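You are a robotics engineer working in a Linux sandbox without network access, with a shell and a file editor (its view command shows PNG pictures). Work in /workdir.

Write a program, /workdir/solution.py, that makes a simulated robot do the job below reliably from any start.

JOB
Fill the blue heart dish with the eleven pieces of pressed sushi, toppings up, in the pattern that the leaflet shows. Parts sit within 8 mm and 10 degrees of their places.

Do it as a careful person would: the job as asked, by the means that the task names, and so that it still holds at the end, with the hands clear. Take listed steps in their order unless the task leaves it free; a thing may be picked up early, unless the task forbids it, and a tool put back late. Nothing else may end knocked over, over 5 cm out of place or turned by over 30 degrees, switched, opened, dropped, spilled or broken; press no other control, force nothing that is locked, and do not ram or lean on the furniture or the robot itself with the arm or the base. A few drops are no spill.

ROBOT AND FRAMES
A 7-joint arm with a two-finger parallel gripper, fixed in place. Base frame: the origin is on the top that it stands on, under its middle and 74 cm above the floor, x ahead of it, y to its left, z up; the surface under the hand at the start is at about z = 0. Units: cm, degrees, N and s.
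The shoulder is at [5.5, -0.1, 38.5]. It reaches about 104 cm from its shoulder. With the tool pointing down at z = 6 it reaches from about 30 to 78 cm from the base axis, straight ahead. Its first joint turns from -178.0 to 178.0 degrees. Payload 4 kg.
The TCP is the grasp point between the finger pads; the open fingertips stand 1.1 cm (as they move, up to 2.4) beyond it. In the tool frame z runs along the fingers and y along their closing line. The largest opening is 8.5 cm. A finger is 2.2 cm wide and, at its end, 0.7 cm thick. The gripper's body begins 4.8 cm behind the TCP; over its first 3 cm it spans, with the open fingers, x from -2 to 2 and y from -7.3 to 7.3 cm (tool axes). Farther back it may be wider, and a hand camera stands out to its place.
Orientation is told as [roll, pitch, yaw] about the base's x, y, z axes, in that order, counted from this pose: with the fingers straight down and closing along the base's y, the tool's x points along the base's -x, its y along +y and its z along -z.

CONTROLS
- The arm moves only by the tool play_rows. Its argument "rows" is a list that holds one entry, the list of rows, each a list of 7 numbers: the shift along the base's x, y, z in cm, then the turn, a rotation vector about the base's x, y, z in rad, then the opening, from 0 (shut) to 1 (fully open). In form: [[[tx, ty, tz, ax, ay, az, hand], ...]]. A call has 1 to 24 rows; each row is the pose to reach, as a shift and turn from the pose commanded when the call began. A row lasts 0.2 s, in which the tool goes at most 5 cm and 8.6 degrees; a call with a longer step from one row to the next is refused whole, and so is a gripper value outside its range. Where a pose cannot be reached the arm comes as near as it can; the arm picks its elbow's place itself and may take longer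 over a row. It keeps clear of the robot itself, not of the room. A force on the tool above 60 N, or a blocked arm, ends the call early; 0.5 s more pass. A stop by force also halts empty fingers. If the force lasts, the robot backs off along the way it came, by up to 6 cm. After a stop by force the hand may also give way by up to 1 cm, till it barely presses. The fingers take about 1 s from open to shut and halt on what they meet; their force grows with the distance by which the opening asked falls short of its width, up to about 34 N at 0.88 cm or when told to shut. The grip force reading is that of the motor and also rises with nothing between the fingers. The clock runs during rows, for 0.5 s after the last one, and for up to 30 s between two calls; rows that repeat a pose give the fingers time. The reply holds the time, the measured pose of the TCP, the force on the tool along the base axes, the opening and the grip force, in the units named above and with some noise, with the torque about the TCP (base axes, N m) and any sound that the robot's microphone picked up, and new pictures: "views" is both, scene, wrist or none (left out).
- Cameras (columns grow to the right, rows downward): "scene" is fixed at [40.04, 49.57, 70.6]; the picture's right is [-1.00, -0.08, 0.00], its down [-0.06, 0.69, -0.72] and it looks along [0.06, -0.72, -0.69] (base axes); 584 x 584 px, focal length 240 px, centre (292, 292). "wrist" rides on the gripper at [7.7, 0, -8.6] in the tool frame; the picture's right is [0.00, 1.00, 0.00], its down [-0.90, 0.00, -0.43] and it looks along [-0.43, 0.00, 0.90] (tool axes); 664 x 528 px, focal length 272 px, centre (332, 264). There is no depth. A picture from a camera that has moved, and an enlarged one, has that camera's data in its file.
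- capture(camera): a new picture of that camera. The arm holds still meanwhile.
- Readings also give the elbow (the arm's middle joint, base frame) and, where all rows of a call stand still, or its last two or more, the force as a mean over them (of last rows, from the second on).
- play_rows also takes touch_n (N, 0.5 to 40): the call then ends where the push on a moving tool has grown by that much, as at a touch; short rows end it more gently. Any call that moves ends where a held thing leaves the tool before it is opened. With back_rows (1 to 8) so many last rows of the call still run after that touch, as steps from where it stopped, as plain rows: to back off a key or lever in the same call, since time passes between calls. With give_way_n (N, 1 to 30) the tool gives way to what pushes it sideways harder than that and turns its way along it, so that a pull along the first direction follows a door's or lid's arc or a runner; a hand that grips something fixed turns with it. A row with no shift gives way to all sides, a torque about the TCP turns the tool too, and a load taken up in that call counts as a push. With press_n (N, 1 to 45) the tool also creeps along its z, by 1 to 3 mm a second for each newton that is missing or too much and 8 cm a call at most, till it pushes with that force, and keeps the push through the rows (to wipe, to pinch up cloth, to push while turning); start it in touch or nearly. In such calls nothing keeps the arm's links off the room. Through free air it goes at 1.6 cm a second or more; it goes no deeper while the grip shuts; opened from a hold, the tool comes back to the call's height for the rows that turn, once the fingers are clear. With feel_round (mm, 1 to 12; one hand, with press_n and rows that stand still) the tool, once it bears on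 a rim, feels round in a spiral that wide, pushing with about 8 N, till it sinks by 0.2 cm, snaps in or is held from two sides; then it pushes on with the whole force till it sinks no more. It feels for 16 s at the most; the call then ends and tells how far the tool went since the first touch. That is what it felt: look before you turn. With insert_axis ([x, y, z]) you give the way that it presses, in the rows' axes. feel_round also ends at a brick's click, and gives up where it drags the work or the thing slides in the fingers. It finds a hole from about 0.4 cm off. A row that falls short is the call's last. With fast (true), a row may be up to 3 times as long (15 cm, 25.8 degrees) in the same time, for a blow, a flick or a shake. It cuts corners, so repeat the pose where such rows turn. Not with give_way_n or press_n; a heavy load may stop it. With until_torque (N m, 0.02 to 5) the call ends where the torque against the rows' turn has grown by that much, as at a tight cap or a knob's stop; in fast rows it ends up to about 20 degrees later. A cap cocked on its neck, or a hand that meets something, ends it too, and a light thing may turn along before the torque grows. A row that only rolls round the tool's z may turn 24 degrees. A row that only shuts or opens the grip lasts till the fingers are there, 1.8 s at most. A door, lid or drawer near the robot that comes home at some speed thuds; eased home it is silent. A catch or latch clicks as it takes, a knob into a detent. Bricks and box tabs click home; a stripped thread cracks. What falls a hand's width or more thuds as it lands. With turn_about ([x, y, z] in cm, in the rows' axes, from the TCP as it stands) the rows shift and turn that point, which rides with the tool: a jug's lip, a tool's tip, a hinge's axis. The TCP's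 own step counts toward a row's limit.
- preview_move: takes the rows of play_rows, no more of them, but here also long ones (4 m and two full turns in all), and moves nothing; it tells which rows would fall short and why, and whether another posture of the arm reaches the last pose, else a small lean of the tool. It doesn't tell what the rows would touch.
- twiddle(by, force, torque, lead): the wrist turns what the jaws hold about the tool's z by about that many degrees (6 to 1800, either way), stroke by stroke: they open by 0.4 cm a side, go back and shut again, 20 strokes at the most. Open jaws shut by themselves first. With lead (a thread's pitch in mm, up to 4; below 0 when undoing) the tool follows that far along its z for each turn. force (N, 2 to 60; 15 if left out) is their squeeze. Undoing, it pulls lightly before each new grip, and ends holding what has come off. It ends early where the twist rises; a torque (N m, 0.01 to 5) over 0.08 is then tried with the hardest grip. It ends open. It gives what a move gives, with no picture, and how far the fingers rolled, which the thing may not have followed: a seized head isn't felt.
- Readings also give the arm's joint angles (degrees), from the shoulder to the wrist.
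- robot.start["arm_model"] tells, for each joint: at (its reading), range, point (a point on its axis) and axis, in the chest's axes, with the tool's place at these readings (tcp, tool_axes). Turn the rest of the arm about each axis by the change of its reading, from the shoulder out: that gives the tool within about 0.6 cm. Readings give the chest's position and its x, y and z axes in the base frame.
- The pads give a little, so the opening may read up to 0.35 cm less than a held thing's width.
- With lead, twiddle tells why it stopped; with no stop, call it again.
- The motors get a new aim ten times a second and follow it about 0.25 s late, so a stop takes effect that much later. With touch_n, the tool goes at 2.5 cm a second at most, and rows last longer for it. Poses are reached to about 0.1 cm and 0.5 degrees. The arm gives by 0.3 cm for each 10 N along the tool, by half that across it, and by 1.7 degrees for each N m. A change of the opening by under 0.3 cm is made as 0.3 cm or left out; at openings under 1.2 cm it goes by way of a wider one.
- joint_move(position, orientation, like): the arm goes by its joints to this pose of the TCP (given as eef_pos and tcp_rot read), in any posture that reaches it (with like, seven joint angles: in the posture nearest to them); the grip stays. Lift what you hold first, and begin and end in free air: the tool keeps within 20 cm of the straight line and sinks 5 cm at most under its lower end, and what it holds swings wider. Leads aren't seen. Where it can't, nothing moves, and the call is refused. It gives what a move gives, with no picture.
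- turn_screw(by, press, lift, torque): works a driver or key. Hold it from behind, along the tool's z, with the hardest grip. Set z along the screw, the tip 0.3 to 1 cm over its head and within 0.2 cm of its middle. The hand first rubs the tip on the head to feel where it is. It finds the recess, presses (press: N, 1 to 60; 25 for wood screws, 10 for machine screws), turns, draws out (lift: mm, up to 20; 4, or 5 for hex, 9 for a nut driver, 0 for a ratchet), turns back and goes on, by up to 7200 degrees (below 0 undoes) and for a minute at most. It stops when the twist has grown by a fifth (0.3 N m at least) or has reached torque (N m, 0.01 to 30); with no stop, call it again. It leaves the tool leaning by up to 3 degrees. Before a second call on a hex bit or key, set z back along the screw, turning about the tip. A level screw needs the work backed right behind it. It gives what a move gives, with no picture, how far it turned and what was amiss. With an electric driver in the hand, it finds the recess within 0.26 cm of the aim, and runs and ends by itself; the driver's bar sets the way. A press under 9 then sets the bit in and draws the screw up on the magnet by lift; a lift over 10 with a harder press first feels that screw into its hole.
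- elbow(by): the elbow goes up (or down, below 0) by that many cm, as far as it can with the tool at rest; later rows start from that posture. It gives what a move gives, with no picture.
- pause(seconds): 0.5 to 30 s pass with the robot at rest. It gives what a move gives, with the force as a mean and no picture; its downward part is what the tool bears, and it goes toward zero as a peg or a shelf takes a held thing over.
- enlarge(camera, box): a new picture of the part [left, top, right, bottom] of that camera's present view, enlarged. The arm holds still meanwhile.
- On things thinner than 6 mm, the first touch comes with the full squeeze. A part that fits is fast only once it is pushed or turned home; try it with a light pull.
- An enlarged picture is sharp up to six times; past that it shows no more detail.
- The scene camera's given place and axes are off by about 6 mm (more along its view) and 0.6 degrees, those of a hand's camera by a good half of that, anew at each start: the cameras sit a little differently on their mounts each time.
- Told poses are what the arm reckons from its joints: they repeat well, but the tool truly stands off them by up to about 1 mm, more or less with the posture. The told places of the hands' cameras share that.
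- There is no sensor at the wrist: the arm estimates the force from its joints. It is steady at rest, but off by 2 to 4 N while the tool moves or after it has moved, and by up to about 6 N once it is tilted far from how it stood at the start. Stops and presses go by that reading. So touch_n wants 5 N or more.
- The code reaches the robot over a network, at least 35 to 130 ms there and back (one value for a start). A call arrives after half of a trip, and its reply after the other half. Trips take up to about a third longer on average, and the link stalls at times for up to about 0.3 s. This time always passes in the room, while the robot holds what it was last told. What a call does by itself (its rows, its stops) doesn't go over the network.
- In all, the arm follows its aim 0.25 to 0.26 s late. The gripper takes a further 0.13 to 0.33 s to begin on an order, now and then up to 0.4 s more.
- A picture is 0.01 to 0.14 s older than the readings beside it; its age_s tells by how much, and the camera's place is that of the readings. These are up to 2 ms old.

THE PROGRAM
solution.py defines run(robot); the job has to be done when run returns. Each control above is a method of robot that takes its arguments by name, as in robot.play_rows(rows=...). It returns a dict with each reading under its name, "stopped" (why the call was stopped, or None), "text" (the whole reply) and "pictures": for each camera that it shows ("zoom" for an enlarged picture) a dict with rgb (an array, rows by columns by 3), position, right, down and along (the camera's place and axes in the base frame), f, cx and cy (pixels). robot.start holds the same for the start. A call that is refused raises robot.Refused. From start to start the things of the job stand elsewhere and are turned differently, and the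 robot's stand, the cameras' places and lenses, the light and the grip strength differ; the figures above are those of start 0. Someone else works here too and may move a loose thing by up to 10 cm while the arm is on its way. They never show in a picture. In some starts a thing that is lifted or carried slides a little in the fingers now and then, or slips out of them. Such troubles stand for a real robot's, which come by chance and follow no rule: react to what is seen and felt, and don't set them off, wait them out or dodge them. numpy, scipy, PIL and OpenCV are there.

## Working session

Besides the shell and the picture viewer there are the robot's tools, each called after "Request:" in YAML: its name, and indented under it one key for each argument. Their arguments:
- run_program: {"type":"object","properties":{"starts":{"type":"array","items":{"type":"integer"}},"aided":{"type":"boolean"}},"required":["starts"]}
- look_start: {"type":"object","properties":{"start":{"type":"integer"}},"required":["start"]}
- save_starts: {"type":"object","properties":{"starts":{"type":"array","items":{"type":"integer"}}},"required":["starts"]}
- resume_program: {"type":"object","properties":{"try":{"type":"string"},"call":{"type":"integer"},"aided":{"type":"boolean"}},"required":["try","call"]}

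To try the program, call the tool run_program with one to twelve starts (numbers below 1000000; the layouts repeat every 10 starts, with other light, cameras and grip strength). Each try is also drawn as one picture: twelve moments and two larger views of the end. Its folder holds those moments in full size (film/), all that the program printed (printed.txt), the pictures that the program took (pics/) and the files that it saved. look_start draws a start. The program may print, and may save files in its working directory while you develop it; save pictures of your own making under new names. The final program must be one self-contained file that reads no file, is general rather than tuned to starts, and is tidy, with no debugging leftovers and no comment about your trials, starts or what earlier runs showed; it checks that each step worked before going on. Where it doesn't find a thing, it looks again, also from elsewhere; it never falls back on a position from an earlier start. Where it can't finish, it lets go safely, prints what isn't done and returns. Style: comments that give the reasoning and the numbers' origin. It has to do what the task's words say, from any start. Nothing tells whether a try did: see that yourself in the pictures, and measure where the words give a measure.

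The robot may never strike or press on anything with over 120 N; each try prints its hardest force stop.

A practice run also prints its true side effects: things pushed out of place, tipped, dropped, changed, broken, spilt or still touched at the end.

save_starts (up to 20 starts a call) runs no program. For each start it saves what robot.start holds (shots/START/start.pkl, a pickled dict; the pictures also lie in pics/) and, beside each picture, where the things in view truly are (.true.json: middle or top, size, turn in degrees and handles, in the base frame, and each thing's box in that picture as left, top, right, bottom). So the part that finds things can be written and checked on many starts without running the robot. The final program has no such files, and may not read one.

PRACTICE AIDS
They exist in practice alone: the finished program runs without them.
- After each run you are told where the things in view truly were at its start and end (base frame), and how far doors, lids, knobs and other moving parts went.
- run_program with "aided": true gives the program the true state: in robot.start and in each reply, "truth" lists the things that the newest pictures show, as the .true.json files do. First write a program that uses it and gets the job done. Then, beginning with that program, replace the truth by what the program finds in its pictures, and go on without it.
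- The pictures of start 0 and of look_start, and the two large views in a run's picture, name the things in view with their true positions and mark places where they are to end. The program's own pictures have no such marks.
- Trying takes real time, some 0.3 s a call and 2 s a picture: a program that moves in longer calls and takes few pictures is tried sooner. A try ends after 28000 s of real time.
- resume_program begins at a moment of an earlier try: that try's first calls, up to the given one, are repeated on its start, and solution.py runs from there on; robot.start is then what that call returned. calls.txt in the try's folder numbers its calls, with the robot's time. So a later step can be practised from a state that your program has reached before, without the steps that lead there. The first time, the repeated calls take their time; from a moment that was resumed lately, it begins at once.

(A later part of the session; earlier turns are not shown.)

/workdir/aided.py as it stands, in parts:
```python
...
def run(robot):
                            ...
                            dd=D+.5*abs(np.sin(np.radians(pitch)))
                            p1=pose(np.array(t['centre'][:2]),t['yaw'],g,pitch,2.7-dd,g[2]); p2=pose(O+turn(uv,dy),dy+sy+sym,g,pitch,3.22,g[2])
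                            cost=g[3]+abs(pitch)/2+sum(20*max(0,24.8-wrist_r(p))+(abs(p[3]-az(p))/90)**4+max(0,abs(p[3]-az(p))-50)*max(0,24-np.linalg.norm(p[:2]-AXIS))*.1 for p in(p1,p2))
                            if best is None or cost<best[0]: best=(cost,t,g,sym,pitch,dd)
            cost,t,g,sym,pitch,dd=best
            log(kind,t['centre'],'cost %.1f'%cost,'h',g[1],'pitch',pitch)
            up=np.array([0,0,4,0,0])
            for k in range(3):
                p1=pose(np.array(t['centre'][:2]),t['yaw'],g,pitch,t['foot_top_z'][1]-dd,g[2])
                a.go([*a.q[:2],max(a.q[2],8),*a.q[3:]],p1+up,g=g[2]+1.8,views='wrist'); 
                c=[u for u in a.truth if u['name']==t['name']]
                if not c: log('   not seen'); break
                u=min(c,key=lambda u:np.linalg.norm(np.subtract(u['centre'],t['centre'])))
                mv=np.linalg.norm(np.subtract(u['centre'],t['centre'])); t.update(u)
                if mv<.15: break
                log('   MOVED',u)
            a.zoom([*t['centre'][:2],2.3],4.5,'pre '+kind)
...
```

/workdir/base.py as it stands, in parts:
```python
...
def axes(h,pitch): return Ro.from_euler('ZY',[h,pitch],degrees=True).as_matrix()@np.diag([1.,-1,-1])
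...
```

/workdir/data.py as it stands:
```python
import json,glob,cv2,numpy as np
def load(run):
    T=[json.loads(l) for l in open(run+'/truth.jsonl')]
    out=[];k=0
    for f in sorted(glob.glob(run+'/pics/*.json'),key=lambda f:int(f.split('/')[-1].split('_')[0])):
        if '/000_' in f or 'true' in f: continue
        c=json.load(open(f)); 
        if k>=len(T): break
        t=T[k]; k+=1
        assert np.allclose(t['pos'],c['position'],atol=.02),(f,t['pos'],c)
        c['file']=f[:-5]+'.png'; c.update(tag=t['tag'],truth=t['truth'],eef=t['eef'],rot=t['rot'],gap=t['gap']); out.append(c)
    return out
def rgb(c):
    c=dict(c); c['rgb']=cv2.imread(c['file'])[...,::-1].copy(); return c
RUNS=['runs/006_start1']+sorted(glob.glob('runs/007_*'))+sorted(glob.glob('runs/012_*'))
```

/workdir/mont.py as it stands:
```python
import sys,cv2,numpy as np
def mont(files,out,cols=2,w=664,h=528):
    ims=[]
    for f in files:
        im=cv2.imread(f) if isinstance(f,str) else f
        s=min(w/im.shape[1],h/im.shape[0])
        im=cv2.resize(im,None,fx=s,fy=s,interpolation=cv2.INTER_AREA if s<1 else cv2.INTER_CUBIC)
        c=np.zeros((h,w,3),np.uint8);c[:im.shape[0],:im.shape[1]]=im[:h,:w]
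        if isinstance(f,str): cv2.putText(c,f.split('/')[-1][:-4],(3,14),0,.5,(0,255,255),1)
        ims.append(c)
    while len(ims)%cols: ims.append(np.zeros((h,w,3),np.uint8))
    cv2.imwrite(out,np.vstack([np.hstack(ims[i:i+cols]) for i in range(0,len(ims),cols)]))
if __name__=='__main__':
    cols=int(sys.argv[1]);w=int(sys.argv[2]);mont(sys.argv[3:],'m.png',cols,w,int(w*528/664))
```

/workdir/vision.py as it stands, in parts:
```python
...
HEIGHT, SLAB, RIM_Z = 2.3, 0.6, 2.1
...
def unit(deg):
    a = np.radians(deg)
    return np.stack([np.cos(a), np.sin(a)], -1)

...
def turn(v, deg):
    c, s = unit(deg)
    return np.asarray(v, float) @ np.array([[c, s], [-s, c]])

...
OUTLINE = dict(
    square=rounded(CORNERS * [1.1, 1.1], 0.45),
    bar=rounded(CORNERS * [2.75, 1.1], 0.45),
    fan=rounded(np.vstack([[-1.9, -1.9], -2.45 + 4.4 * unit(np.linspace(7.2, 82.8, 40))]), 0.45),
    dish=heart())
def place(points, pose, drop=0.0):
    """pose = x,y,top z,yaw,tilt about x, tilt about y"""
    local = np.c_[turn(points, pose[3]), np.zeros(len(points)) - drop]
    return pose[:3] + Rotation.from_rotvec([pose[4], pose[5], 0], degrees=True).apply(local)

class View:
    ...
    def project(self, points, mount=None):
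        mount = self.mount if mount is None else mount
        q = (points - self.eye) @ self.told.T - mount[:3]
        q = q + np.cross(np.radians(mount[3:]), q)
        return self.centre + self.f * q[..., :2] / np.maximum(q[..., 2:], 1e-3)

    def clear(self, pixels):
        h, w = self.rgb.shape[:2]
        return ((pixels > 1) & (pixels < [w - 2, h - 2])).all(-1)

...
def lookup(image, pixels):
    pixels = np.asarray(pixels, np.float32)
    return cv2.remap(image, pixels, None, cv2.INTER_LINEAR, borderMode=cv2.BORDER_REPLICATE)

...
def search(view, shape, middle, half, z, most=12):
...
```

```bash
cd /workdir && cat >> vision.py <<'EOF'

STEPS = np.arange(-70, 71) * 0.01
class Edges:
    def __init__(self, view, shape, pose, sunk=False, hidden=None):
        points, normals = OUTLINE[shape]
        top = place(points, pose)
        up = (place(points, pose, -1.0) - top)[0]
        sight = view.eye - top
        side = np.einsum("ij,ij->i", place(points + normals, pose) - top, sight) / np.maximum(sight @ up, 1e-3)
        if shape == "dish":
            index = np.nonzero(side < 0.05)[0]
            drop = np.zeros(len(index))
        elif sunk:
            index, drop = np.arange(len(points)), np.zeros(len(points))
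        else:
            crease, seam = np.nonzero((side <= 0) | (side > 0.3))[0], np.nonzero(side > 0)[0]
            index, drop = np.r_[crease, seam], np.r_[np.zeros(len(crease)), np.full(len(seam), SLAB)]
        self.view, self.count = view, len(index)
        self.points, self.drop, normals = points[index], drop, normals[index]
        at = self.pixels(pose)
        along = view.project(place(self.points + turn(normals, 90) * 0.01, pose, drop)) - at
        along /= np.linalg.norm(along, axis=1, keepdims=True)
        scale = view.scale(pose[:3])
        across = turn(along, 90)
        grid = at[:, None] + scale * STEPS[:, None] * across[:, None]
        profile = sum(lookup(view.lab, grid + scale * k * along[:, None]) for k in (-0.06, -0.03, 0, 0.03, 0.06)) / 5
        blur = max(0.025, 0.8 / scale)
        slope = gaussian_filter1d(profile, blur / 0.01, axis=1, order=1) * blur / 0.01
        slope = np.maximum(slope[..., 2], 0) * 2 if shape == "dish" else np.linalg.norm(slope, axis=2)
        peak = (slope == maximum_filter(slope, (1, 5))) & view.clear(grid)
        self.seen = view.clear(at)
        if hidden is not None:
            self.seen &= ~hidden(place(self.points, pose, drop))
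        self.strength = peak * slope ** 2 / (slope ** 2 + G0 ** 2) * self.seen[:, None]
        self.at, self.across, self.scale = at, across, scale

    def pixels(self, pose, mount=None):
        return self.view.project(place(self.points, pose, self.drop), mount)

    def offsets(self, pose, mount=None):
        return np.einsum("ij,ij->i", self.pixels(pose, mount) - self.at, self.across) / self.scale

    def match(self, offsets, width):
        weight = self.strength * np.exp(-0.5 * ((STEPS - offsets[:, None]) / width) ** 2)
        total = weight.sum(1)
        return weight @ STEPS / (total + 1e-9), total / (total + 0.15), weight.max(1)
G0=2.0
def snap(views, shape, pose, spread, sunk=False, hidden=None, widths=(0.2, 0.15, 0.1, 0.07, 0.05, 0.04, 0.04), prior=None):
    prior = pose if prior is None else prior
    free = np.diag(spread)[np.nonzero(spread)[0]] if np.ndim(spread)==1 else spread
    for schedule in (widths, widths[-4:]):
        sets = [Edges(view, shape, pose, sunk, hidden) for view in views]
        slopes = [np.stack([e.offsets(pose + 0.01 * d) / 0.01 for d in free], 1) for e in sets]
        x, home = np.zeros(len(free)), np.linalg.lstsq(free.T, prior - pose, rcond=None)[0]
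        for width in np.repeat(schedule, 2):
            a, b = np.eye(len(free)), home.copy()
            for e, J in zip(sets, slopes):
                target, weight, _ = e.match(J @ x, width)
                weight = weight / (4 * width) ** 2
                a, b = a + J.T @ (weight[:, None] * J), b + J.T @ (weight * target)
            x = np.linalg.solve(a, b)
        pose = pose + x @ free
    hits = np.concatenate([e.match(e.offsets(pose), 0.06)[2][e.seen] for e in sets])
    return pose, hits.sum() / max(len(hits), 0.4 * sum(e.count for e in sets), 1), sets

from scipy.optimize import least_squares
def calibrate(views, pose):
    found = []
    for view in views:
        start = search(view, "dish", pose[:2], 1.5, RIM_Z)[0][1]
        own, quality, (e,) = snap([view], "dish", start, [1, 1, 0.5, 5, 0.5, 0.5])
        found.append((e, *e.match(e.offsets(own), 0.04)[:2], quality))
    def misfit(x):
        at = np.array([x[0], x[1], RIM_Z + x[9], x[2], 0, 0])
        return np.concatenate([(e.offsets(at, x[3:9]) - target) * weight / np.sqrt(weight.sum() + 1) / 0.015 for e, target, weight, _ in found] + [x[3:6] / 0.4, x[6:9] / 0.4, x[9:] / 0.05])
    fit = least_squares(misfit, np.r_[pose[[0, 1, 3]], np.zeros(7)])
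    x = fit.x
    at = np.array([x[0], x[1], RIM_Z + x[9], x[2], 0, 0])
    err = [np.sqrt(np.average((e.offsets(at, x[3:9]) - t) ** 2, weights=w + 1e-9)) for e, t, w, _ in found]
    return x[3:9], at, err, [f[3] for f in found]
EOF
cat > ev2.py <<'EOF'
from data import *
from vision import *
import pickle
np.set_printoptions(precision=2,suppress=True,linewidth=200)
def dishpose(t): return np.array([*(np.array(t['centre'][:2])-7.68*unit(t['yaw']+90)+turn([6.5,6.5],t['yaw']+45)),2.1,t['yaw']+45,0,0])
if __name__=='__main__':
  M={}
  for r in RUNS:
    L=load(r); d0=dishpose([t for t in L[3]['truth'] if t['name']=='heart dish'][0])
    vs=[]
    for i,c in enumerate(L):
        if i>=4 and c['tag']!='dish': continue
        t=[t for t in c['truth'] if t['name']=='heart dish']
        if not t or np.linalg.norm(dishpose(t[0])-d0)>.05 or len(vs)>=8: continue
        v=View(rgb(c),np.zeros(6)); px=v.project(d0[:3])
        if i<3 and not 40<px[1]<280: continue
        vs.append(v)
    m,at,err,q=calibrate(vs,d0); M[r]=m
    print(r,m,(at-d0)[:4],np.array(err),np.array(q))
  pickle.dump(M,open('mounts.pkl','wb'))
EOF
time python3 ev2.py
```

```text
runs/006_start1 [ 0.33 -0.21  0.14 -0.35  0.31 -0.19] [0.18 0.07 0.   0.33] [0.04 0.03 0.02 0.02 0.02 0.02 0.02 0.02] [0.65 0.89 0.91 0.9  0.89 0.85 0.84 0.86]
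runs/007_start0 [ 0.37 -0.21 -0.84  0.45  0.54 -0.16] [ 0.03 -0.03 -0.01  0.34] [0.03 0.03 0.01 0.02 0.03 0.02 0.04 0.03] [0.87 0.94 0.9  0.91 0.91 0.89 0.87 0.85]
runs/007_start2 [-0.11 -0.02  0.24  0.22  0.16  0.02] [0.08 0.06 0.   0.3 ] [0.03 0.02 0.01 0.03 0.03 0.02 0.02 0.02] [0.89 0.93 0.95 0.95 0.96 0.96 0.93 0.83]
runs/007_start3 [ 0.07  0.16  0.4   0.   -0.22  0.1 ] [ 0.06 -0.07  0.01  0.05] [0.04 0.03 0.13 0.03 0.02 0.03 0.02 0.05] [0.73 0.96 0.78 0.93 0.93 0.96 0.95 0.89]
runs/007_start4 [-0.08 -0.05  0.03  0.11  0.02  0.04] [0.08 0.09 0.   0.14] [0.02 0.01 0.02 0.01 0.02 0.04 0.02 0.02] [0.94 0.95 0.94 0.93 0.95 0.95 0.92 0.9 ]
runs/007_start5 [-0.15 -0.3  -0.15  0.26 -0.01 -0.09] [ 0.01  0.04 -0.    0.4 ] [0.05 0.02 0.03 0.02 0.03 0.03 0.02 0.03] [0.86 0.92 0.94 0.93 0.92 0.91 0.9  0.93]
runs/007_start6 [-0.05  0.19  0.38 -0.23  0.23  0.53] [-0.09 -0.1   0.   -0.51] [0.03 0.03 0.1  0.13 0.05 0.04 0.04 0.07] [0.88 0.95 0.8  0.76 0.95 0.95 0.94 0.93]
runs/007_start7 [-0.35 -0.11  0.09  0.17  0.2   0.01] [ 0.19 -0.15  0.   -0.16] [0.04 0.02 0.03 0.03 0.04 0.02 0.02 0.05] [0.74 0.95 0.91 0.93 0.92 0.95 0.94 0.91]
runs/007_start8 [ 0.16  0.   -0.74 -0.03 -0.08  0.07] [ 0.07 -0.14 -0.01  0.35] [0.02 0.03 0.02 0.03 0.04 0.02 0.02 0.02] [0.92 0.96 0.93 0.94 0.94 0.93 0.93 0.88]
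runs/007_start9 [-0.08 -0.31  0.34  0.09  0.21 -0.33] [ 0.04 -0.24  0.01 -0.06] [0.08 0.06 0.16 0.1  0.12 0.05 0.04 0.29] [0.75 0.95 0.84 0.77 0.92 0.64 0.67 0.48]
runs/012_start0 [ 0.51  0.13 -0.86 -0.03  0.73  0.07] [ 0.04 -0.09 -0.01  0.58] [0.03 0.13 0.17 0.16 0.06 0.05 0.11 0.06] [0.87 0.94 0.48 0.49 0.95 0.95 0.55 0.82]
runs/012_start3 [ 0.12  0.19  0.3  -0.14 -0.08 -0.03] [ 0.05 -0.16  0.   -0.13] [0.04 0.05 0.1  0.11 0.08 0.09 0.11 0.07] [0.73 0.96 0.78 0.78 0.93 0.73 0.91 0.83]
runs/012_start4 [ 0.02 -0.    0.06  0.02  0.04  0.03] [0.16 0.07 0.   0.04] [0.02 0.01] [0.94 0.95]
runs/012_start7 [-0.36 -0.1   0.08  0.18  0.16  0.03] [ 0.17 -0.13  0.   -0.19] [0.04 0.02 0.02 0.02 0.02 0.05 0.05 0.02] [0.74 0.95 0.91 0.93 0.93 0.94 0.93 0.9 ]
real	0m58.533s
user	1m0.366s
sys	0m0.391s
```

```bash
cd /workdir && python3 - <<'EOF'
s=open('vision.py').read()
i=s.index("def snap("); j=s.index("from scipy.optimize")
s=s[:i]+'''GUESSES = np.random.default_rng(0).uniform(-2, 2, (5000, 6))
def snap(views, shape, pose, spread, sunk=False, hidden=None):
    free = np.diag(spread)[np.nonzero(spread)[0]] if np.ndim(spread)==1 else spread
    total = np.zeros(len(free))
    for coarse in (True, False):
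        sets = [Edges(view, shape, pose, sunk, hidden) for view in views]
        J = np.vstack([np.stack([e.offsets(pose + 0.01 * d) / 0.01 for d in free], 1) for e in sets])
        strength = np.vstack([e.strength for e in sets])
        starts = np.zeros((1, len(free)))
        if coarse:
            wide = gaussian_filter1d(maximum_filter(strength, (1, 11)), 5, axis=1)
            guesses = GUESSES[:, :len(free)]
            cells = np.clip(np.round(guesses @ J.T / 0.01).astype(int) + len(STEPS) // 2, 0, len(STEPS) - 1)
            merit = wide[np.arange(len(J)), cells].mean(1) - 0.004 * (guesses ** 2).sum(1)
            starts = guesses[np.argsort(-merit)[:6]]
        results = []
        for x in starts:
            for width in (0.1, 0.08, 0.06, 0.05, 0.04, 0.04, 0.04)[0 if coarse else 3:]:
                target, weight, hit = match(strength, J @ x, width)
                weight = weight / (4 * width) ** 2
                x = np.linalg.solve(np.eye(len(x)) + J.T @ (weight[:, None] * J), J.T @ (weight * target) - total)
            results.append((hit.mean() - 0.004 * x @ x, x))
        x = max(results, key=lambda r: r[0])[1]
        pose, total = pose + x @ free, total + x
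    hits = np.concatenate([match(e.strength, e.offsets(pose), 0.06)[2][e.seen] for e in sets])
    return pose, hits.sum() / max(len(hits), 0.4 * len(J), 1), sets

def match(strength, offsets, width):
    weight = strength * np.exp(-0.5 * ((STEPS - offsets[:, None]) / width) ** 2)
    total = weight.sum(1)
    return weight @ STEPS / (total + 1e-9), total / (total + 0.15), weight.max(1)

'''+s[j:]
i=s.index("    def match(self"); j=s.index("G0=2.0")
s=s[:i]+s[j:]
s=s.replace("np.arange(-70, 71)","np.arange(-100, 101)")
s=s.replace("[1, 1, 0.5, 5, 0.5, 0.5])","[0.25, 0.25, 0.5, 1.5, 0.3, 0.3])").replace("*e.match(e.offsets(own), 0.04)[:2]","*match(e.strength, e.offsets(own), 0.04)[:2]")
open('vision.py','w').write(s)
EOF
time python3 ev2.py
```

```text
runs/006_start1 [ 0.33 -0.21  0.14 -0.35  0.31 -0.19] [0.18 0.07 0.   0.33] [0.04 0.03 0.02 0.02 0.02 0.02 0.02 0.02] [0.65 0.89 0.91 0.9  0.89 0.85 0.84 0.86]
runs/007_start0 [ 0.37 -0.21 -0.84  0.45  0.54 -0.16] [ 0.03 -0.03 -0.01  0.34] [0.03 0.03 0.01 0.02 0.03 0.02 0.04 0.03] [0.86 0.93 0.9  0.91 0.9  0.88 0.87 0.85]
runs/007_start2 [-0.11 -0.02  0.24  0.22  0.16  0.02] [0.08 0.06 0.   0.29] [0.03 0.02 0.01 0.03 0.03 0.02 0.02 0.02] [0.89 0.93 0.94 0.94 0.96 0.96 0.93 0.83]
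runs/007_start3 [ 0.07  0.06  0.42  0.13 -0.2   0.1 ] [ 0.08 -0.05  0.01  0.01] [0.04 0.01 0.02 0.01 0.02 0.01 0.01 0.02] [0.73 0.96 0.91 0.93 0.93 0.96 0.95 0.89]
runs/007_start4 [-0.07 -0.05  0.03  0.11  0.02  0.05] [0.08 0.09 0.   0.14] [0.02 0.01 0.02 0.01 0.02 0.04 0.02 0.02] [0.94 0.95 0.94 0.93 0.95 0.95 0.92 0.9 ]
runs/007_start5 [-0.15 -0.3  -0.15  0.27 -0.01 -0.09] [ 0.01  0.04 -0.    0.4 ] [0.05 0.02 0.03 0.02 0.03 0.03 0.02 0.03] [0.86 0.92 0.94 0.93 0.92 0.91 0.9  0.93]
runs/007_start6 [-0.04  0.05  0.43 -0.03  0.23  0.57] [-0.06 -0.06  0.01 -0.48] [0.03 0.02 0.01 0.01 0.01 0.02 0.02 0.02] [0.87 0.95 0.93 0.94 0.94 0.94 0.93 0.93]
runs/007_start7 [-0.35 -0.11  0.09  0.16  0.2   0.01] [ 0.19 -0.15  0.   -0.16] [0.04 0.02 0.03 0.03 0.04 0.02 0.02 0.05] [0.73 0.95 0.91 0.93 0.92 0.94 0.94 0.91]
runs/007_start8 [ 0.17  0.   -0.74 -0.02 -0.08  0.07] [ 0.07 -0.14 -0.01  0.35] [0.02 0.03 0.02 0.02 0.04 0.02 0.02 0.02] [0.92 0.96 0.92 0.94 0.93 0.93 0.93 0.88]
runs/007_start9 [-0.09 -0.3   0.66  0.11  0.09 -0.21] [ 0.02 -0.12  0.01  0.01] [0.04 0.02 0.01 0.02 0.02 0.02 0.02 0.02] [0.74 0.95 0.92 0.94 0.92 0.95 0.94 0.89]
runs/012_start0 [ 0.36 -0.22 -0.89  0.58  0.35  0.44] [ 0.03 -0.01 -0.01  1.  ] [0.03 0.04 0.17 0.04 0.04 0.03 0.04 0.04] [0.86 0.93 0.54 0.93 0.95 0.95 0.93 0.82]
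runs/012_start3 [ 0.09  0.04  0.42  0.15 -0.15  0.08] [ 0.09 -0.06  0.01 -0.02] [0.04 0.01 0.02 0.02 0.01 0.03 0.02 0.02] [0.73 0.96 0.91 0.93 0.93 0.9  0.9  0.83]
runs/012_start4 [ 0.02 -0.    0.06  0.02  0.04  0.03] [0.16 0.06 0.   0.05] [0.02 0.01] [0.94 0.95]
runs/012_start7 [-0.36 -0.1   0.08  0.18  0.16  0.03] [ 0.17 -0.13  0.   -0.19] [0.04 0.02 0.02 0.02 0.01 0.05 0.05 0.02] [0.73 0.95 0.91 0.93 0.93 0.94 0.93 0.9 ]
real	1m10.590s
user	1m23.605s
sys	0m0.867s
```

```bash
cd /workdir && cat > vision.py <<'EOF'
from collections import namedtuple

import cv2
import numpy as np
from scipy.ndimage import gaussian_filter1d, maximum_filter
from scipy.optimize import least_squares, minimize
from scipy.spatial.transform import Rotation

# ---------------------------------------------------------------- the things

# Sizes of the pieces, the dish and the trays, all of which stand on the table at z = 0.
HEIGHT, SLAB = 2.3, 0.6          # a piece, and the topping that forms its upper part
RIM_Z, FLOOR_Z, TRAY_Z = 2.1, 0.8, 0.4
SHAPE = dict(salmon="fan", tuna="fan", cucumber="bar", radish="square", egg="square", nori="square")
PERIOD = dict(fan=360, bar=180, square=90, dish=360)      # turn after which a shape looks the same

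# The toppings' hue (degrees), least saturation and range of brightness. Glare adds white, which
# takes saturation away but leaves the hue.
LOOKS = dict(tuna=(-25, 8, 0.12, 0.45, 1.0), salmon=(8, 45, 0.06, 0.55, 1.0), egg=(36, 66, 0.06, 0.6, 1.0),
             cucumber=(58, 130, 0.1, 0.35, 1.0), radish=(-95, -16, 0.05, 0.45, 1.0), nori=(25, 215, 0.0, 0.0, 0.55))


def unit(deg):
    return np.stack([np.cos(np.radians(deg)), np.sin(np.radians(deg))], -1)


def wrap(deg, period=360):
    return (deg + period / 2) % period - period / 2


def turn(v, deg):
    c, s = unit(deg)
    return np.asarray(v, float) @ np.array([[c, s], [-s, c]])


def flat(xy, z, yaw):
    """A pose is x, y, z of a thing's top face, its yaw, and its tilts about the base's x and y."""
    return np.array([xy[0], xy[1], z, yaw, 0.0, 0.0])


def place(points, pose):
    """Points of a thing (z = 0 on its top face) in the base frame."""
    local = np.c_[turn(points[:, :2], pose[3]), points[:, 2]]
    return pose[:3] + Rotation.from_rotvec([pose[4], pose[5], 0], degrees=True).apply(local)


# Points along a top edge, their outward normals, and what sort of edge each lies on.
Outline = namedtuple("Outline", "points normals sort")
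FREE, SUNK, RIM = range(3)       # a piece in the open, a piece between others, the dish's rim


def trace(line, step, sort):
    """Even samples along a closed counter-clockwise line."""
    line = np.vstack([line, line[:1]])
    way = np.r_[0, np.cumsum(np.linalg.norm(np.diff(line, axis=0), axis=1))]
    at = np.linspace(0, way[-1], int(way[-1] / step), endpoint=False)
    points = np.stack([np.interp(at, way, line[:, 0]), np.interp(at, way, line[:, 1]), 0 * at], 1)
    along = np.roll(points, -1, 0) - np.roll(points, 1, 0)
    normals = np.cross(along / np.linalg.norm(along, axis=1, keepdims=True), [0, 0, 1])
    return Outline(points, normals, np.full(len(at), sort))


def rounded(core):
    """A piece is a convex core grown by its corner radius, 0.45."""
    out = unit(np.arange(0.5, 360))
    return trace(core[np.argmax(out @ core.T, 1)] + 0.45 * out, 0.15, FREE)


# The heart is a 9.9 square (3 x 3 cells of 3.3) with half discs on its +x and +y sides. Its frame
# sits in the square's middle. The rim's outer edge runs 0.57 outside of that figure.
CELL, LOBE = 3.3, 4.95
LOBE_EDGE = [LOBE, 0] + (LOBE + 0.57) * unit(np.linspace(-90, 84.2, 90))
CORNERS = np.array([[1, 1], [-1, 1], [-1, -1], [1, -1]])
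OUTLINE = dict(
    square=rounded(CORNERS * [1.1, 1.1]),        # 3.1 x 3.1
    bar=rounded(CORNERS * [2.75, 1.1]),          # 6.4 x 3.1
    # A quarter disc in a 4.7 box, the apex towards -x, -y.
    fan=rounded(np.vstack([[-1.9, -1.9], -2.45 + 4.4 * unit(np.linspace(7.2, 82.8, 40))])),
    dish=trace(np.vstack([[-LOBE - 0.57] * 2, LOBE_EDGE, LOBE_EDGE[::-1, ::-1]]), 0.25, RIM))


def sunk(shape):
    return OUTLINE[shape]._replace(sort=OUTLINE[shape].sort * 0 + SUNK)


def depth_in(shape, pose, xy):
    """How far points lie inside a piece's footprint; below 0 outside of it."""
    points, normals, _ = OUTLINE[shape]
    local = turn(xy - pose[:2], -pose[3])
    return np.min((points * normals).sum(1) - local @ normals[:, :2].T, -1)


# ---------------------------------------------------------------- seeing

CAMERA_AT = np.array([7.7, 0.0, -8.6])           # the wrist camera and its axes in the tool frame
CAMERA_AXES = np.array([[0, 1, 0], [-0.903, 0, -0.43], [-0.43, 0, 0.903]])
PAD_HALF = 1.1                                   # half a finger's width


def fingertip(gap):
    """How far the tips stand beyond the TCP: they swing on 5.67 cm links, 1.1 when fully open."""
    return np.sqrt(5.67 ** 2 - (gap / 2 - 0.55) ** 2) - 3.22


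def lookup(image, pixels):
    return cv2.remap(image, pixels.astype(np.float32), None, cv2.INTER_LINEAR, borderMode=cv2.BORDER_REPLICATE)


class View:
    """A wrist picture. mount is the camera's shift (cm) and turn (degrees) from its told place."""

    def __init__(self, picture, mount, gap):
        self.rgb = np.asarray(picture["rgb"], np.float32) / 255
        self.lab = cv2.cvtColor(self.rgb, cv2.COLOR_RGB2Lab)
        self.f, self.centre = picture["f"], np.array([picture["cx"], picture["cy"]]) - 0.5
        self.eye = np.array(picture["position"], float)
        self.axes = np.array([picture["right"], picture["down"], picture["along"]])
        self.mount, self.gap = mount, gap

    def project(self, points, mount=None):
        mount = self.mount if mount is None else mount
        q = (points - self.eye) @ self.axes.T - mount[:3]
        q = q + np.cross(np.radians(mount[3:]), q)
        return self.centre + self.f * q[..., :2] / np.maximum(q[..., 2:], 1e-3)

    def inside(self, pixels):
        return ((pixels > 1) & (pixels < np.array(self.rgb.shape[1::-1]) - 2)).all(-1)

    def shows(self, points, blockers=()):
        """Which points are in the picture, and behind neither the gripper nor a (shape, pose)."""
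        seen = self.inside(self.project(points))
        eye = CAMERA_AT + self.mount[:3] @ CAMERA_AXES
        ray = CAMERA_AT + (points - self.eye) @ self.axes.T @ CAMERA_AXES - eye
        for x in (PAD_HALF, 0, -PAD_HALF):       # where the ray passes the fingers
            share = (x - eye[0]) / np.minimum(ray[..., 0], -1e-6)
            beside = np.abs(eye[1] + share * ray[..., 1]) - self.gap / 2
            back = fingertip(self.gap) + 0.1 - (eye[2] + share * ray[..., 2])
            finger = (beside > 0.1) & (back > 0) & (beside < 1.0 + 0.9 * back)
            seen &= (share > 1) | ~(finger | (back > 5))
        for shape, pose in blockers:
            for z in pose[2] - np.array([0, HEIGHT / 2, HEIGHT]):
                share = (self.eye[2] - z) / (self.eye[2] - points[..., 2:])
                passing = self.eye[:2] + share * (points[..., :2] - self.eye[:2])
                seen &= (share[..., 0] > 0.99) | (depth_in(shape, pose, passing) < -0.05)
        return seen

    def coloured_like(self, kind, pose):
        points = OUTLINE[SHAPE[kind]].points
        middle = points.mean(0)
        inner = np.vstack([middle + k * (points - middle) for k in (0.3, 0.55, 0.8)])
        rgb = lookup(self.rgb, self.project(place(inner, pose))[None])[0]
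        value = np.percentile(rgb.max(1), 25)
        mean = rgb[rgb.max(1) <= max(value, 0.97)].mean(0)       # burnt-out pixels have a false hue
        hue, saturation, _ = cv2.cvtColor(mean[None, None], cv2.COLOR_RGB2HSV)[0, 0]
        self.dbg = (wrap(hue - 80) + 80, saturation, value)
        low, high, least, darkest, brightest = LOOKS[kind]
        hue_fits = (hue - low) % 360 <= high - low or (kind == "nori" and saturation < 0.08)
        return hue_fits and saturation >= least and darkest <= value <= brightest

    def search(self, shape, middle, half, z):
        """Poses within half of middle where the shape's outline shows at height z, the best first.

        The picture is redrawn as seen from straight above. Each edge there counts alike, whatever
        its contrast, as a vector at twice its angle: so edges along the outline add to the score,
        edges across it take away, and stripes and wood grain cancel out."""
        points, normals, _ = OUTLINE[shape]
        cell, step = (0.22, 3) if shape == "dish" else (0.16, 6)
        r = int(np.linalg.norm(points, axis=1).max() / cell) + 1
        ticks = np.arange(-int(half / cell) - r, int(half / cell) + r + 1) * cell
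        grid = np.stack([*np.meshgrid(middle[0] + ticks, middle[1] + ticks), np.full((len(ticks),) * 2, z)], -1)
        blur = max(0.5, 0.5 * cell * self.f / (self.eye[2] - z))
        top = lookup(cv2.GaussianBlur(self.lab, (0, 0), blur), self.project(grid))
        if shape == "dish":
            top = 2 * np.clip(6 - top[..., 2], 0, 22)            # blueness alone
        gx, gy = (np.atleast_3d(cv2.Sobel(top, -1, k, 1 - k)) / 8 for k in (1, 0))
        field = np.stack([(gx * gx - gy * gy).sum(2), 2 * (gx * gy).sum(2)], -1)
        field *= (self.shows(grid) / (np.linalg.norm(field, axis=2) + 2.5 ** 2))[..., None]
        field = cv2.GaussianBlur(field, (0, 0), 0.8)
        yaws, scores = np.arange(0, PERIOD[shape], step), []
        for yaw in yaws:
            stamp = np.zeros((2 * r + 1, 2 * r + 1, 2), np.float32)
            cols, rows = (np.round(turn(points[:, :2], yaw) / cell).astype(int) + r).T
            angles = np.degrees(np.arctan2(normals[:, 1], normals[:, 0])) + yaw
            np.add.at(stamp, (rows, cols), unit(2 * angles) / len(points))
            scores.append(cv2.matchTemplate(field, stamp, cv2.TM_CCORR))
        best, which = np.max(scores, 0), np.argmax(scores, 0)
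        peaks = np.argwhere((best == maximum_filter(best, 9)) & (best > 0.4))
        peaks = sorted(peaks, key=lambda p: -best[p[0], p[1]])
        self.dbg = [best[i, j] for i, j in peaks]
        return [flat(grid[i + r, j + r], z, yaws[which[i, j]]) for i, j in peaks]


ACROSS = np.arange(-100, 101) * 0.01             # offsets at which an edge is sought


class Edges:
    """The edges that a view shows near an outline, as a strength at each offset from each point."""

    def __init__(self, view, outline, pose, blockers):
        points, normals, sort = outline
        top = place(points, pose)
        up = place(points + [0, 0, 1], pose) - top
        facing = ((place(points + normals, pose) - top) * (view.eye - top)).sum(1)
        facing /= np.maximum((up * (view.eye - top)).sum(1), 1e-3)
        # Where a side face is turned to the camera, the colour ends at the foot of that face: for a
        # piece at the seam with the rice, for the dish in its own shadow, which is of no use.
        crease = (facing < 0.03) | (sort == SUNK) | ((sort == FREE) & (facing > 0.3))
        seam = (facing >= 0.03) & (sort == FREE)
        points = np.vstack([points[crease], points[seam] - [0, 0, SLAB]])
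        normals, sort = np.vstack([normals[crease], normals[seam]]), np.r_[sort[crease], sort[seam]]
        seen = view.shows(place(points, pose), blockers)
        self.view, self.points, self.length = view, points[seen], len(points)
        self.strength = np.zeros((seen.sum(), len(ACROSS)))
        self.at = view.project(place(self.points, pose))
        along = view.project(place(self.points + 0.01 * np.cross([0, 0, 1], normals[seen]), pose)) - self.at
        along /= np.linalg.norm(along, axis=1, keepdims=True)
        self.across = turn(along, 90)
        self.scale = view.f / ((pose[:3] - view.eye) @ view.axes[2])         # pixels per cm
        if not seen.any():
            return
        grid = self.at[:, None] + self.scale * ACROSS[:, None] * self.across[:, None]
        profile = np.mean([lookup(view.lab, grid + self.scale * k * along[:, None])
                           for k in np.linspace(-0.06, 0.06, 5)], 0)
        blur = max(0.025, 0.8 / self.scale) / 0.01
        slope = gaussian_filter1d(profile, blur, axis=1, order=1) * blur
        # The rim's outer edge is the one where blue gives way to the table's yellow.
        slope = np.where((sort[seen] == RIM)[:, None], 2 * np.maximum(slope[..., 2], 0), np.linalg.norm(slope, axis=2))
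        peak = (slope == maximum_filter(slope, (1, 5))) & view.inside(grid)
        self.strength = peak * slope ** 2 / (slope ** 2 + 2.0 ** 2)          # grain stays under 2 Lab units

    def offsets(self, pose, mount=None):
        return ((self.view.project(place(self.points, pose), mount) - self.at) * self.across).sum(1) / self.scale

    def support(self, pose):
        """The share of the outline that has an edge right on it. A scrap of outline proves little."""
        return match(self.strength, self.offsets(pose), 0.06)[2].sum() / max(len(self.points), 0.3 * self.length, 30)


def match(strength, offsets, width):
    """For each point: the offset of the edge within about width of it, its weight, and its nearness."""
    weight = strength * np.exp(-0.5 * ((ACROSS - offsets[:, None]) / width) ** 2)
    total = weight.sum(1)
    return weight @ ACROSS / (total + 1e-9), total / (total + 0.15), weight.max(1, initial=0)


GUESSES = np.random.default_rng(0).uniform(-2, 2, (4000, 6))


def snap(views, outline, pose, spread, blockers=()):
    """Fits an outline to the edges in the views; returns its pose and its least support in a view.

    spread says how far the pose may be off: one figure for each entry, or rows of directions.
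    Guesses within twice that pick the right edges, and least squares on those edges does the rest."""
    free = np.diag(spread)[np.nonzero(spread)[0]] if np.ndim(spread) == 1 else np.asarray(spread)
    moved = np.zeros(len(free))
    for widths in ((0.1, 0.08, 0.06, 0.05, 0.04, 0.04), (0.05, 0.04, 0.04)):
        sets = [Edges(view, outline, pose, blockers) for view in views]
        slopes = np.vstack([np.stack([e.offsets(pose + 0.01 * d) / 0.01 for d in free], 1) for e in sets])
        strength = np.vstack([e.strength for e in sets])
        if len(strength) < 10:
            return pose, 0.0
        starts = np.zeros((1, len(free)))
        if not moved.any():
            wide = gaussian_filter1d(maximum_filter(strength, (1, 11)), 5, axis=1)
            guesses = GUESSES[:, :len(free)]
            cells = np.clip(np.round(guesses @ slopes.T / 0.01).astype(int) + len(ACROSS) // 2, 0, len(ACROSS) - 1)
            merit = wide[np.arange(len(wide)), cells].mean(1) - 0.004 * (guesses ** 2).sum(1)
            starts = guesses[np.argsort(-merit)[:6]]
        results = []
        for x in starts:
            for width in widths:
                target, weight, near = match(strength, slopes @ x, width)
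                weighted = slopes.T * weight / (4 * width) ** 2      # neighbouring points share their errors
                x = np.linalg.solve(np.eye(len(x)) + weighted @ slopes, weighted @ target - moved)
            results.append((near.mean() - 0.004 * x @ x, x))
        x = max(results, key=lambda result: result[0])[1]
        pose, moved = pose + x @ free, moved + x
    return pose, min(e.support(pose) for e in sets)


def fit_mount(views, dish):
    """The camera mount and the dish's pose that make all views of the dish agree, and the worst misfit."""
    found = []
    for view in views:
        for start in view.search("dish", dish[:2], 1.5, RIM_Z)[:1]:
            own, support = snap([view], OUTLINE["dish"], start, [0.25, 0.25, 0.5, 1.5, 0.3, 0.3])
            edges = Edges(view, OUTLINE["dish"], own, ())
            target, weight, _ = match(edges.strength, edges.offsets(own), 0.04)
            if support > 0.7 and len(weight) > 80:
                found.append((edges, target, np.sqrt(weight / weight.sum())))

    def misfits(x):
        return [(e.offsets(flat(x, RIM_Z, x[2]), x[3:]) - target) * weight for e, target, weight in found]

    # A view is good to some 0.015 cm; the mount is off by some 0.4 cm and 0.4 degrees.
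    x = least_squares(lambda x: np.concatenate([m / 0.015 for m in misfits(x)] + [x[3:] / 0.4]),
                      np.r_[dish[[0, 1, 3]], np.zeros(6)]).x
    worst = max(map(np.linalg.norm, misfits(x))) if len(found) >= len(views) - 1 else np.inf
    return x[3:], flat(x, RIM_Z, x[2]), worst
EOF
cat > ev3.py <<'EOF'
from data import *
from vision import *
import pickle,collections,time,sys
np.set_printoptions(precision=2,suppress=True,linewidth=200)
M=pickle.load(open('mounts.pkl','rb'))
def tp(t): return flat(t['centre'],t['foot_top_z'][1],t['yaw'])
S=collections.defaultdict(list); rng=np.random.default_rng(1); t0=time.time()
for r in RUNS[:10]+RUNS[11:12]+RUNS[13:]:
    L=load(r); m=M[r]; nd=0
    for c in L:
        tag=c['tag'].split()
        if tag[0]=='full': continue
        ps=[t for t in c['truth'] if t['name'].split()[0] in SHAPE and 'tray' not in t['name']]
        if tag[0]=='dish':
            nd+=1
            if nd not in (5,12): continue
            v=View(rgb(c),m,c['gap'])
            for t in ps:
                if t['foot_top_z'][0]<.6: continue
                k=t['name'].split()[0]; p0=flat(t['centre'],3.1,t['yaw'])
                p,q=snap([v],sunk(SHAPE[k]),p0+[*rng.normal(0,.15,2),0,rng.normal(0,2),0,0],[.25,.25,0,3,0,0])
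                ok=v.coloured_like(k,p); good=t['tilt']<3 and t['foot_top_z'][1]<3.3
                S['dish' if good else 'dishbad',k].append((q,ok,*turn(p[:2]-p0[:2],0),0,p[3]-p0[3],*v.dbg,c['file'],t['tilt']))
            continue
        k=tag[1]; v=View(rgb(c),m,c['gap']); h=c['rot'][2]-180; e=np.array(c['eef'])
        ts=[t for t in ps if k in t['name'] and np.linalg.norm(np.subtract(t['centre'][:2],e[:2]))<2.5 and t['tilt']<3 and (tag[0]=='pre' or t['centre'][2]>4)]
        if tag[0]=='pre':
            if not ts: continue
            p0=tp(ts[0]); cand=[p for p in v.search(SHAPE[k],p0[:2]+rng.normal(0,1,2),3.5,2.7) if v.coloured_like(k,p)]
            if not cand: print('no cand',c['file'],k); continue
            p,q=snap([v],OUTLINE[SHAPE[k]],cand[0],[.15,.15,.3,3,0,0])
        elif ts:
            p0=tp(ts[0]); u=unit(h); w=unit(h+90)
            p,q=snap([v],OUTLINE[SHAPE[k]],p0+[0,0,rng.normal(0,.3),rng.normal(0,1),0,0],[[*(.1*u),0,0,0,0],[*(.05*w),0,0,0,0],[0,0,.45,0,0,0],[0,0,0,2.5,0,0],[0,0,0,0,*(2*w)]])
        else:
            p0=flat(e[:2],e[2]-1.3,h-135*(SHAPE[k]=='fan')); u=unit(h); w=unit(h+90)
            p,q=snap([v],OUTLINE[SHAPE[k]],p0,[[*(.1*u),0,0,0,0],[*(.05*w),0,0,0,0],[0,0,.45,0,0,0],[0,0,0,2.5,0,0],[0,0,0,0,*(2*w)]]); tag[0]='empty'
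        ok=v.coloured_like(k,p)
        S[tag[0],k].append((q,ok,*turn(p[:2]-p0[:2],-h),p[2]-p0[2],wrap(p[3]-p0[3],PERIOD[SHAPE[k]]),*v.dbg,c['file'],0))
print(time.time()-t0)
for k in sorted(S):
    a=np.array([x[:9] for x in S[k]],float)
    if k[0] in('empty','dishbad'): print(k,[(round(float(x[0]),2),int(x[1]),x[-1]) for x in S[k]]); continue
    print(k,len(a),'q',np.percentile(a[:,0],[0,10,50]),'col',int((a[:,1]==0).sum()),'mean',a[:,2:6].mean(0),'sd',a[:,2:6].std(0),'max',np.abs(a[:,2:6]).max(0))
    for x in S[k]:
        if not x[1]: print('    colour',np.array(x[6:9]),x[9][5:])
EOF
python3 ev3.py
```

```text
29.15488624572754
('dish', 'cucumber') 20 q [0.66 0.79 0.84] col 0 mean [ 0.03 -0.    0.   -0.22] sd [0.06 0.12 0.   0.73] max [0.16 0.19 0.   2.61]
('dish', 'egg') 18 q [0.79 0.83 0.88] col 0 mean [ 0.05 -0.02  0.   -0.1 ] sd [0.06 0.09 0.   1.02] max [0.12 0.19 0.   2.39]
('dish', 'nori') 11 q [0.77 0.78 0.82] col 0 mean [ 0.07 -0.02  0.   -0.07] sd [0.06 0.11 0.   1.36] max [0.16 0.16 0.   2.74]
('dish', 'radish') 21 q [0.78 0.82 0.85] col 0 mean [ 0.04 -0.03  0.   -0.33] sd [0.06 0.1  0.   0.95] max [0.15 0.19 0.   2.4 ]
('dish', 'salmon') 44 q [0.75 0.8  0.86] col 2 mean [ 0.02  0.03  0.   -0.05] sd [0.09 0.11 0.   0.79] max [0.2  0.26 0.   1.69]
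    colour [46.25  0.11  1.  ] 007_start7/pics/059_zoom.png
    colour [55.62  0.08  1.  ] 012_start7/pics/248_zoom.png
('dish', 'tuna') 42 q [0.78 0.85 0.9 ] col 0 mean [ 0.01 -0.02  0.   -0.12] sd [0.08 0.1  0.   0.57] max [0.18 0.21 0.   1.72]
('dishbad', 'cucumber') [(0.6, 1, 42), (0.64, 0, 90)]
('dishbad', 'egg') [(0.63, 1, 10), (0.66, 0, 90), (0.61, 0, 90), (0.51, 1, 45)]
('dishbad', 'radish') [(0.62, 0, 90), (0.64, 1, 54)]
('empty', 'cucumber') [(0.42, 0, 0), (0.51, 0, 0), (0.82, 1, 0), (0.36, 0, 0)]
('empty', 'egg') [(0.57, 0, 0), (0.55, 0, 0), (0.72, 1, 0)]
('empty', 'nori') [(0.42, 1, 0), (0.58, 1, 0)]
('empty', 'radish') [(0.39, 0, 0)]
('empty', 'salmon') [(0.14, 0, 0), (0.09, 0, 0)]
('empty', 'tuna') [(0.15, 0, 0), (0.21, 0, 0), (0.17, 0, 0)]
('hover', 'cucumber') 20 q [0.46 0.51 0.62] col 0 mean [-0.02  0.01 -0.38  0.41] sd [0.04 0.04 0.41 1.19] max [0.1  0.08 1.24 2.89]
('hover', 'egg') 21 q [0.6  0.62 0.68] col 0 mean [-0.03  0.01 -0.07  0.24] sd [0.04 0.02 0.11 0.81] max [0.09 0.05 0.25 2.34]
('hover', 'nori') 10 q [0.5  0.51 0.62] col 0 mean [-0.05 -0.01 -0.14 -0.25] sd [0.02 0.03 0.07 0.83] max [0.09 0.05 0.25 1.85]
('hover', 'radish') 23 q [0.49 0.52 0.61] col 1 mean [-0.03 -0.   -0.08  0.04] sd [0.03 0.02 0.1  0.79] max [0.07 0.04 0.21 1.49]
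    colour [-48.4    0.32   0.44] 007_start3/pics/153_zoom.png
('hover', 'salmon') 22 q [0.51 0.52 0.57] col 0 mean [-0.01  0.   -0.19 -0.53] sd [0.04 0.03 0.15 1.77] max [0.12 0.06 0.57 3.29]
('hover', 'tuna') 21 q [0.52 0.55 0.59] col 0 mean [-0.02 -0.01 -0.06  0.55] sd [0.05 0.03 0.3  1.89] max [0.12 0.11 0.76 4.25]
('pre', 'cucumber') 24 q [0.91 0.92 0.93] col 0 mean [-0.06 -0.03 -0.17 -0.05] sd [0.09 0.11 0.04 0.38] max [0.25 0.27 0.25 0.87]
('pre', 'egg') 24 q [0.85 0.86 0.88] col 0 mean [-0.05 -0.03 -0.14  0.01] sd [0.06 0.09 0.04 0.67] max [0.16 0.2  0.19 1.39]
('pre', 'nori') 12 q [0.75 0.81 0.85] col 0 mean [-0.06 -0.06 -0.16  0.04] sd [0.11 0.12 0.04 0.57] max [0.25 0.27 0.21 1.17]
('pre', 'radish') 24 q [0.72 0.75 0.85] col 0 mean [-0.04 -0.02 -0.13  0.14] sd [0.11 0.1  0.05 0.99] max [0.23 0.19 0.26 3.27]
('pre', 'salmon') 24 q [0.72 0.76 0.8 ] col 0 mean [ 0.07 -0.02 -0.04  0.09] sd [0.13 0.11 0.1  1.  ] max [0.38 0.24 0.22 2.5 ]
('pre', 'tuna') 24 q [0.76 0.76 0.9 ] col 0 mean [ 0.02 -0.05 -0.09  0.06] sd [0.17 0.1  0.12 0.65] max [0.31 0.2  0.24 1.11]
```

```bash
cd /workdir && cat > draw.py <<'EOF'
from vision import *
def draw(v,outline,pose,blockers=(),im=None,k=2):
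    if im is None: im=cv2.resize((v.rgb[...,::-1]*255).astype(np.uint8),None,fx=k,fy=k,interpolation=cv2.INTER_CUBIC)
    e=Edges(v,outline,pose,blockers); hit=match(e.strength,e.offsets(pose),.06)[2]
    for p,h in zip(e.at,hit): cv2.circle(im,tuple(((p+.5)*k-.5).round().astype(int).tolist()),2,(0,255,0) if h>.6 else (0,255,255) if h>.3 else (0,0,255),-1)
    return im
def crop(im,v,pose,half,k=2):
    c=(v.project(pose[:3])*k).astype(int); r=int(half*k*v.f/((pose[:3]-v.eye)@v.axes[2]))
    return im[max(0,c[1]-r):c[1]+r,max(0,c[0]-r):c[0]+r]
EOF
python3 - <<'EOF'
from data import *
from draw import *
from mont import mont
import pickle
np.set_printoptions(precision=2,suppress=True,linewidth=200)
M=pickle.load(open('mounts.pkl','rb')); ims=[]
for r in ['runs/012_start7']:
    seen=set()
    for c in load(r):
        tag=c['tag'].split()
        if len(tag)<2 or c['tag'] in seen or tag[1] in('salmon','radish'): continue
        k=tag[1]; v=View(rgb(c),M[r],c['gap']); e=np.array(c['eef']); h=c['rot'][2]-180
        ts=[t for t in c['truth'] if k in t['name'] and np.linalg.norm(np.subtract(t['centre'][:2],e[:2]))<2.5 and (tag[0]=='pre' or t['centre'][2]>4)]
        if not ts: continue
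        seen.add(c['tag']); t=ts[0]; p0=flat(t['centre'],t['foot_top_z'][1],t['yaw'])
        p,q=snap([v],OUTLINE[SHAPE[k]],p0,[.15,.15,.2,3,0,0]); print(c['tag'],p-p0,q)
        ims.append(crop(draw(v,OUTLINE[SHAPE[k]],p),v,p,3.4))
mont(ims,'m.png',4,430,430)
EOF
```

```text
pre tuna [ 0.12 -0.03  0.04  0.66  0.    0.  ] 0.72216463584869
hover tuna [ 0.04 -0.27 -0.2   0.16  0.    0.  ] 0.8206758479118283
pre cucumber [ 0.06 -0.25 -0.23  0.17  0.    0.  ] 0.91556065296397
hover cucumber [ 0.2  -0.13 -0.17 -0.36  0.    0.  ] 0.7768455531803565
pre nori [ 0.1  -0.2  -0.21  0.12  0.    0.  ] 0.8212158345122127
hover nori [-0.08 -0.11 -0.25  0.32  0.    0.  ] 0.6913575742250033
pre egg [ 0.03 -0.19 -0.17  0.1   0.    0.  ] 0.8821999568808717
hover egg [-0.04 -0.04 -0.18  0.57  0.    0.  ] 0.6706062554341384
```

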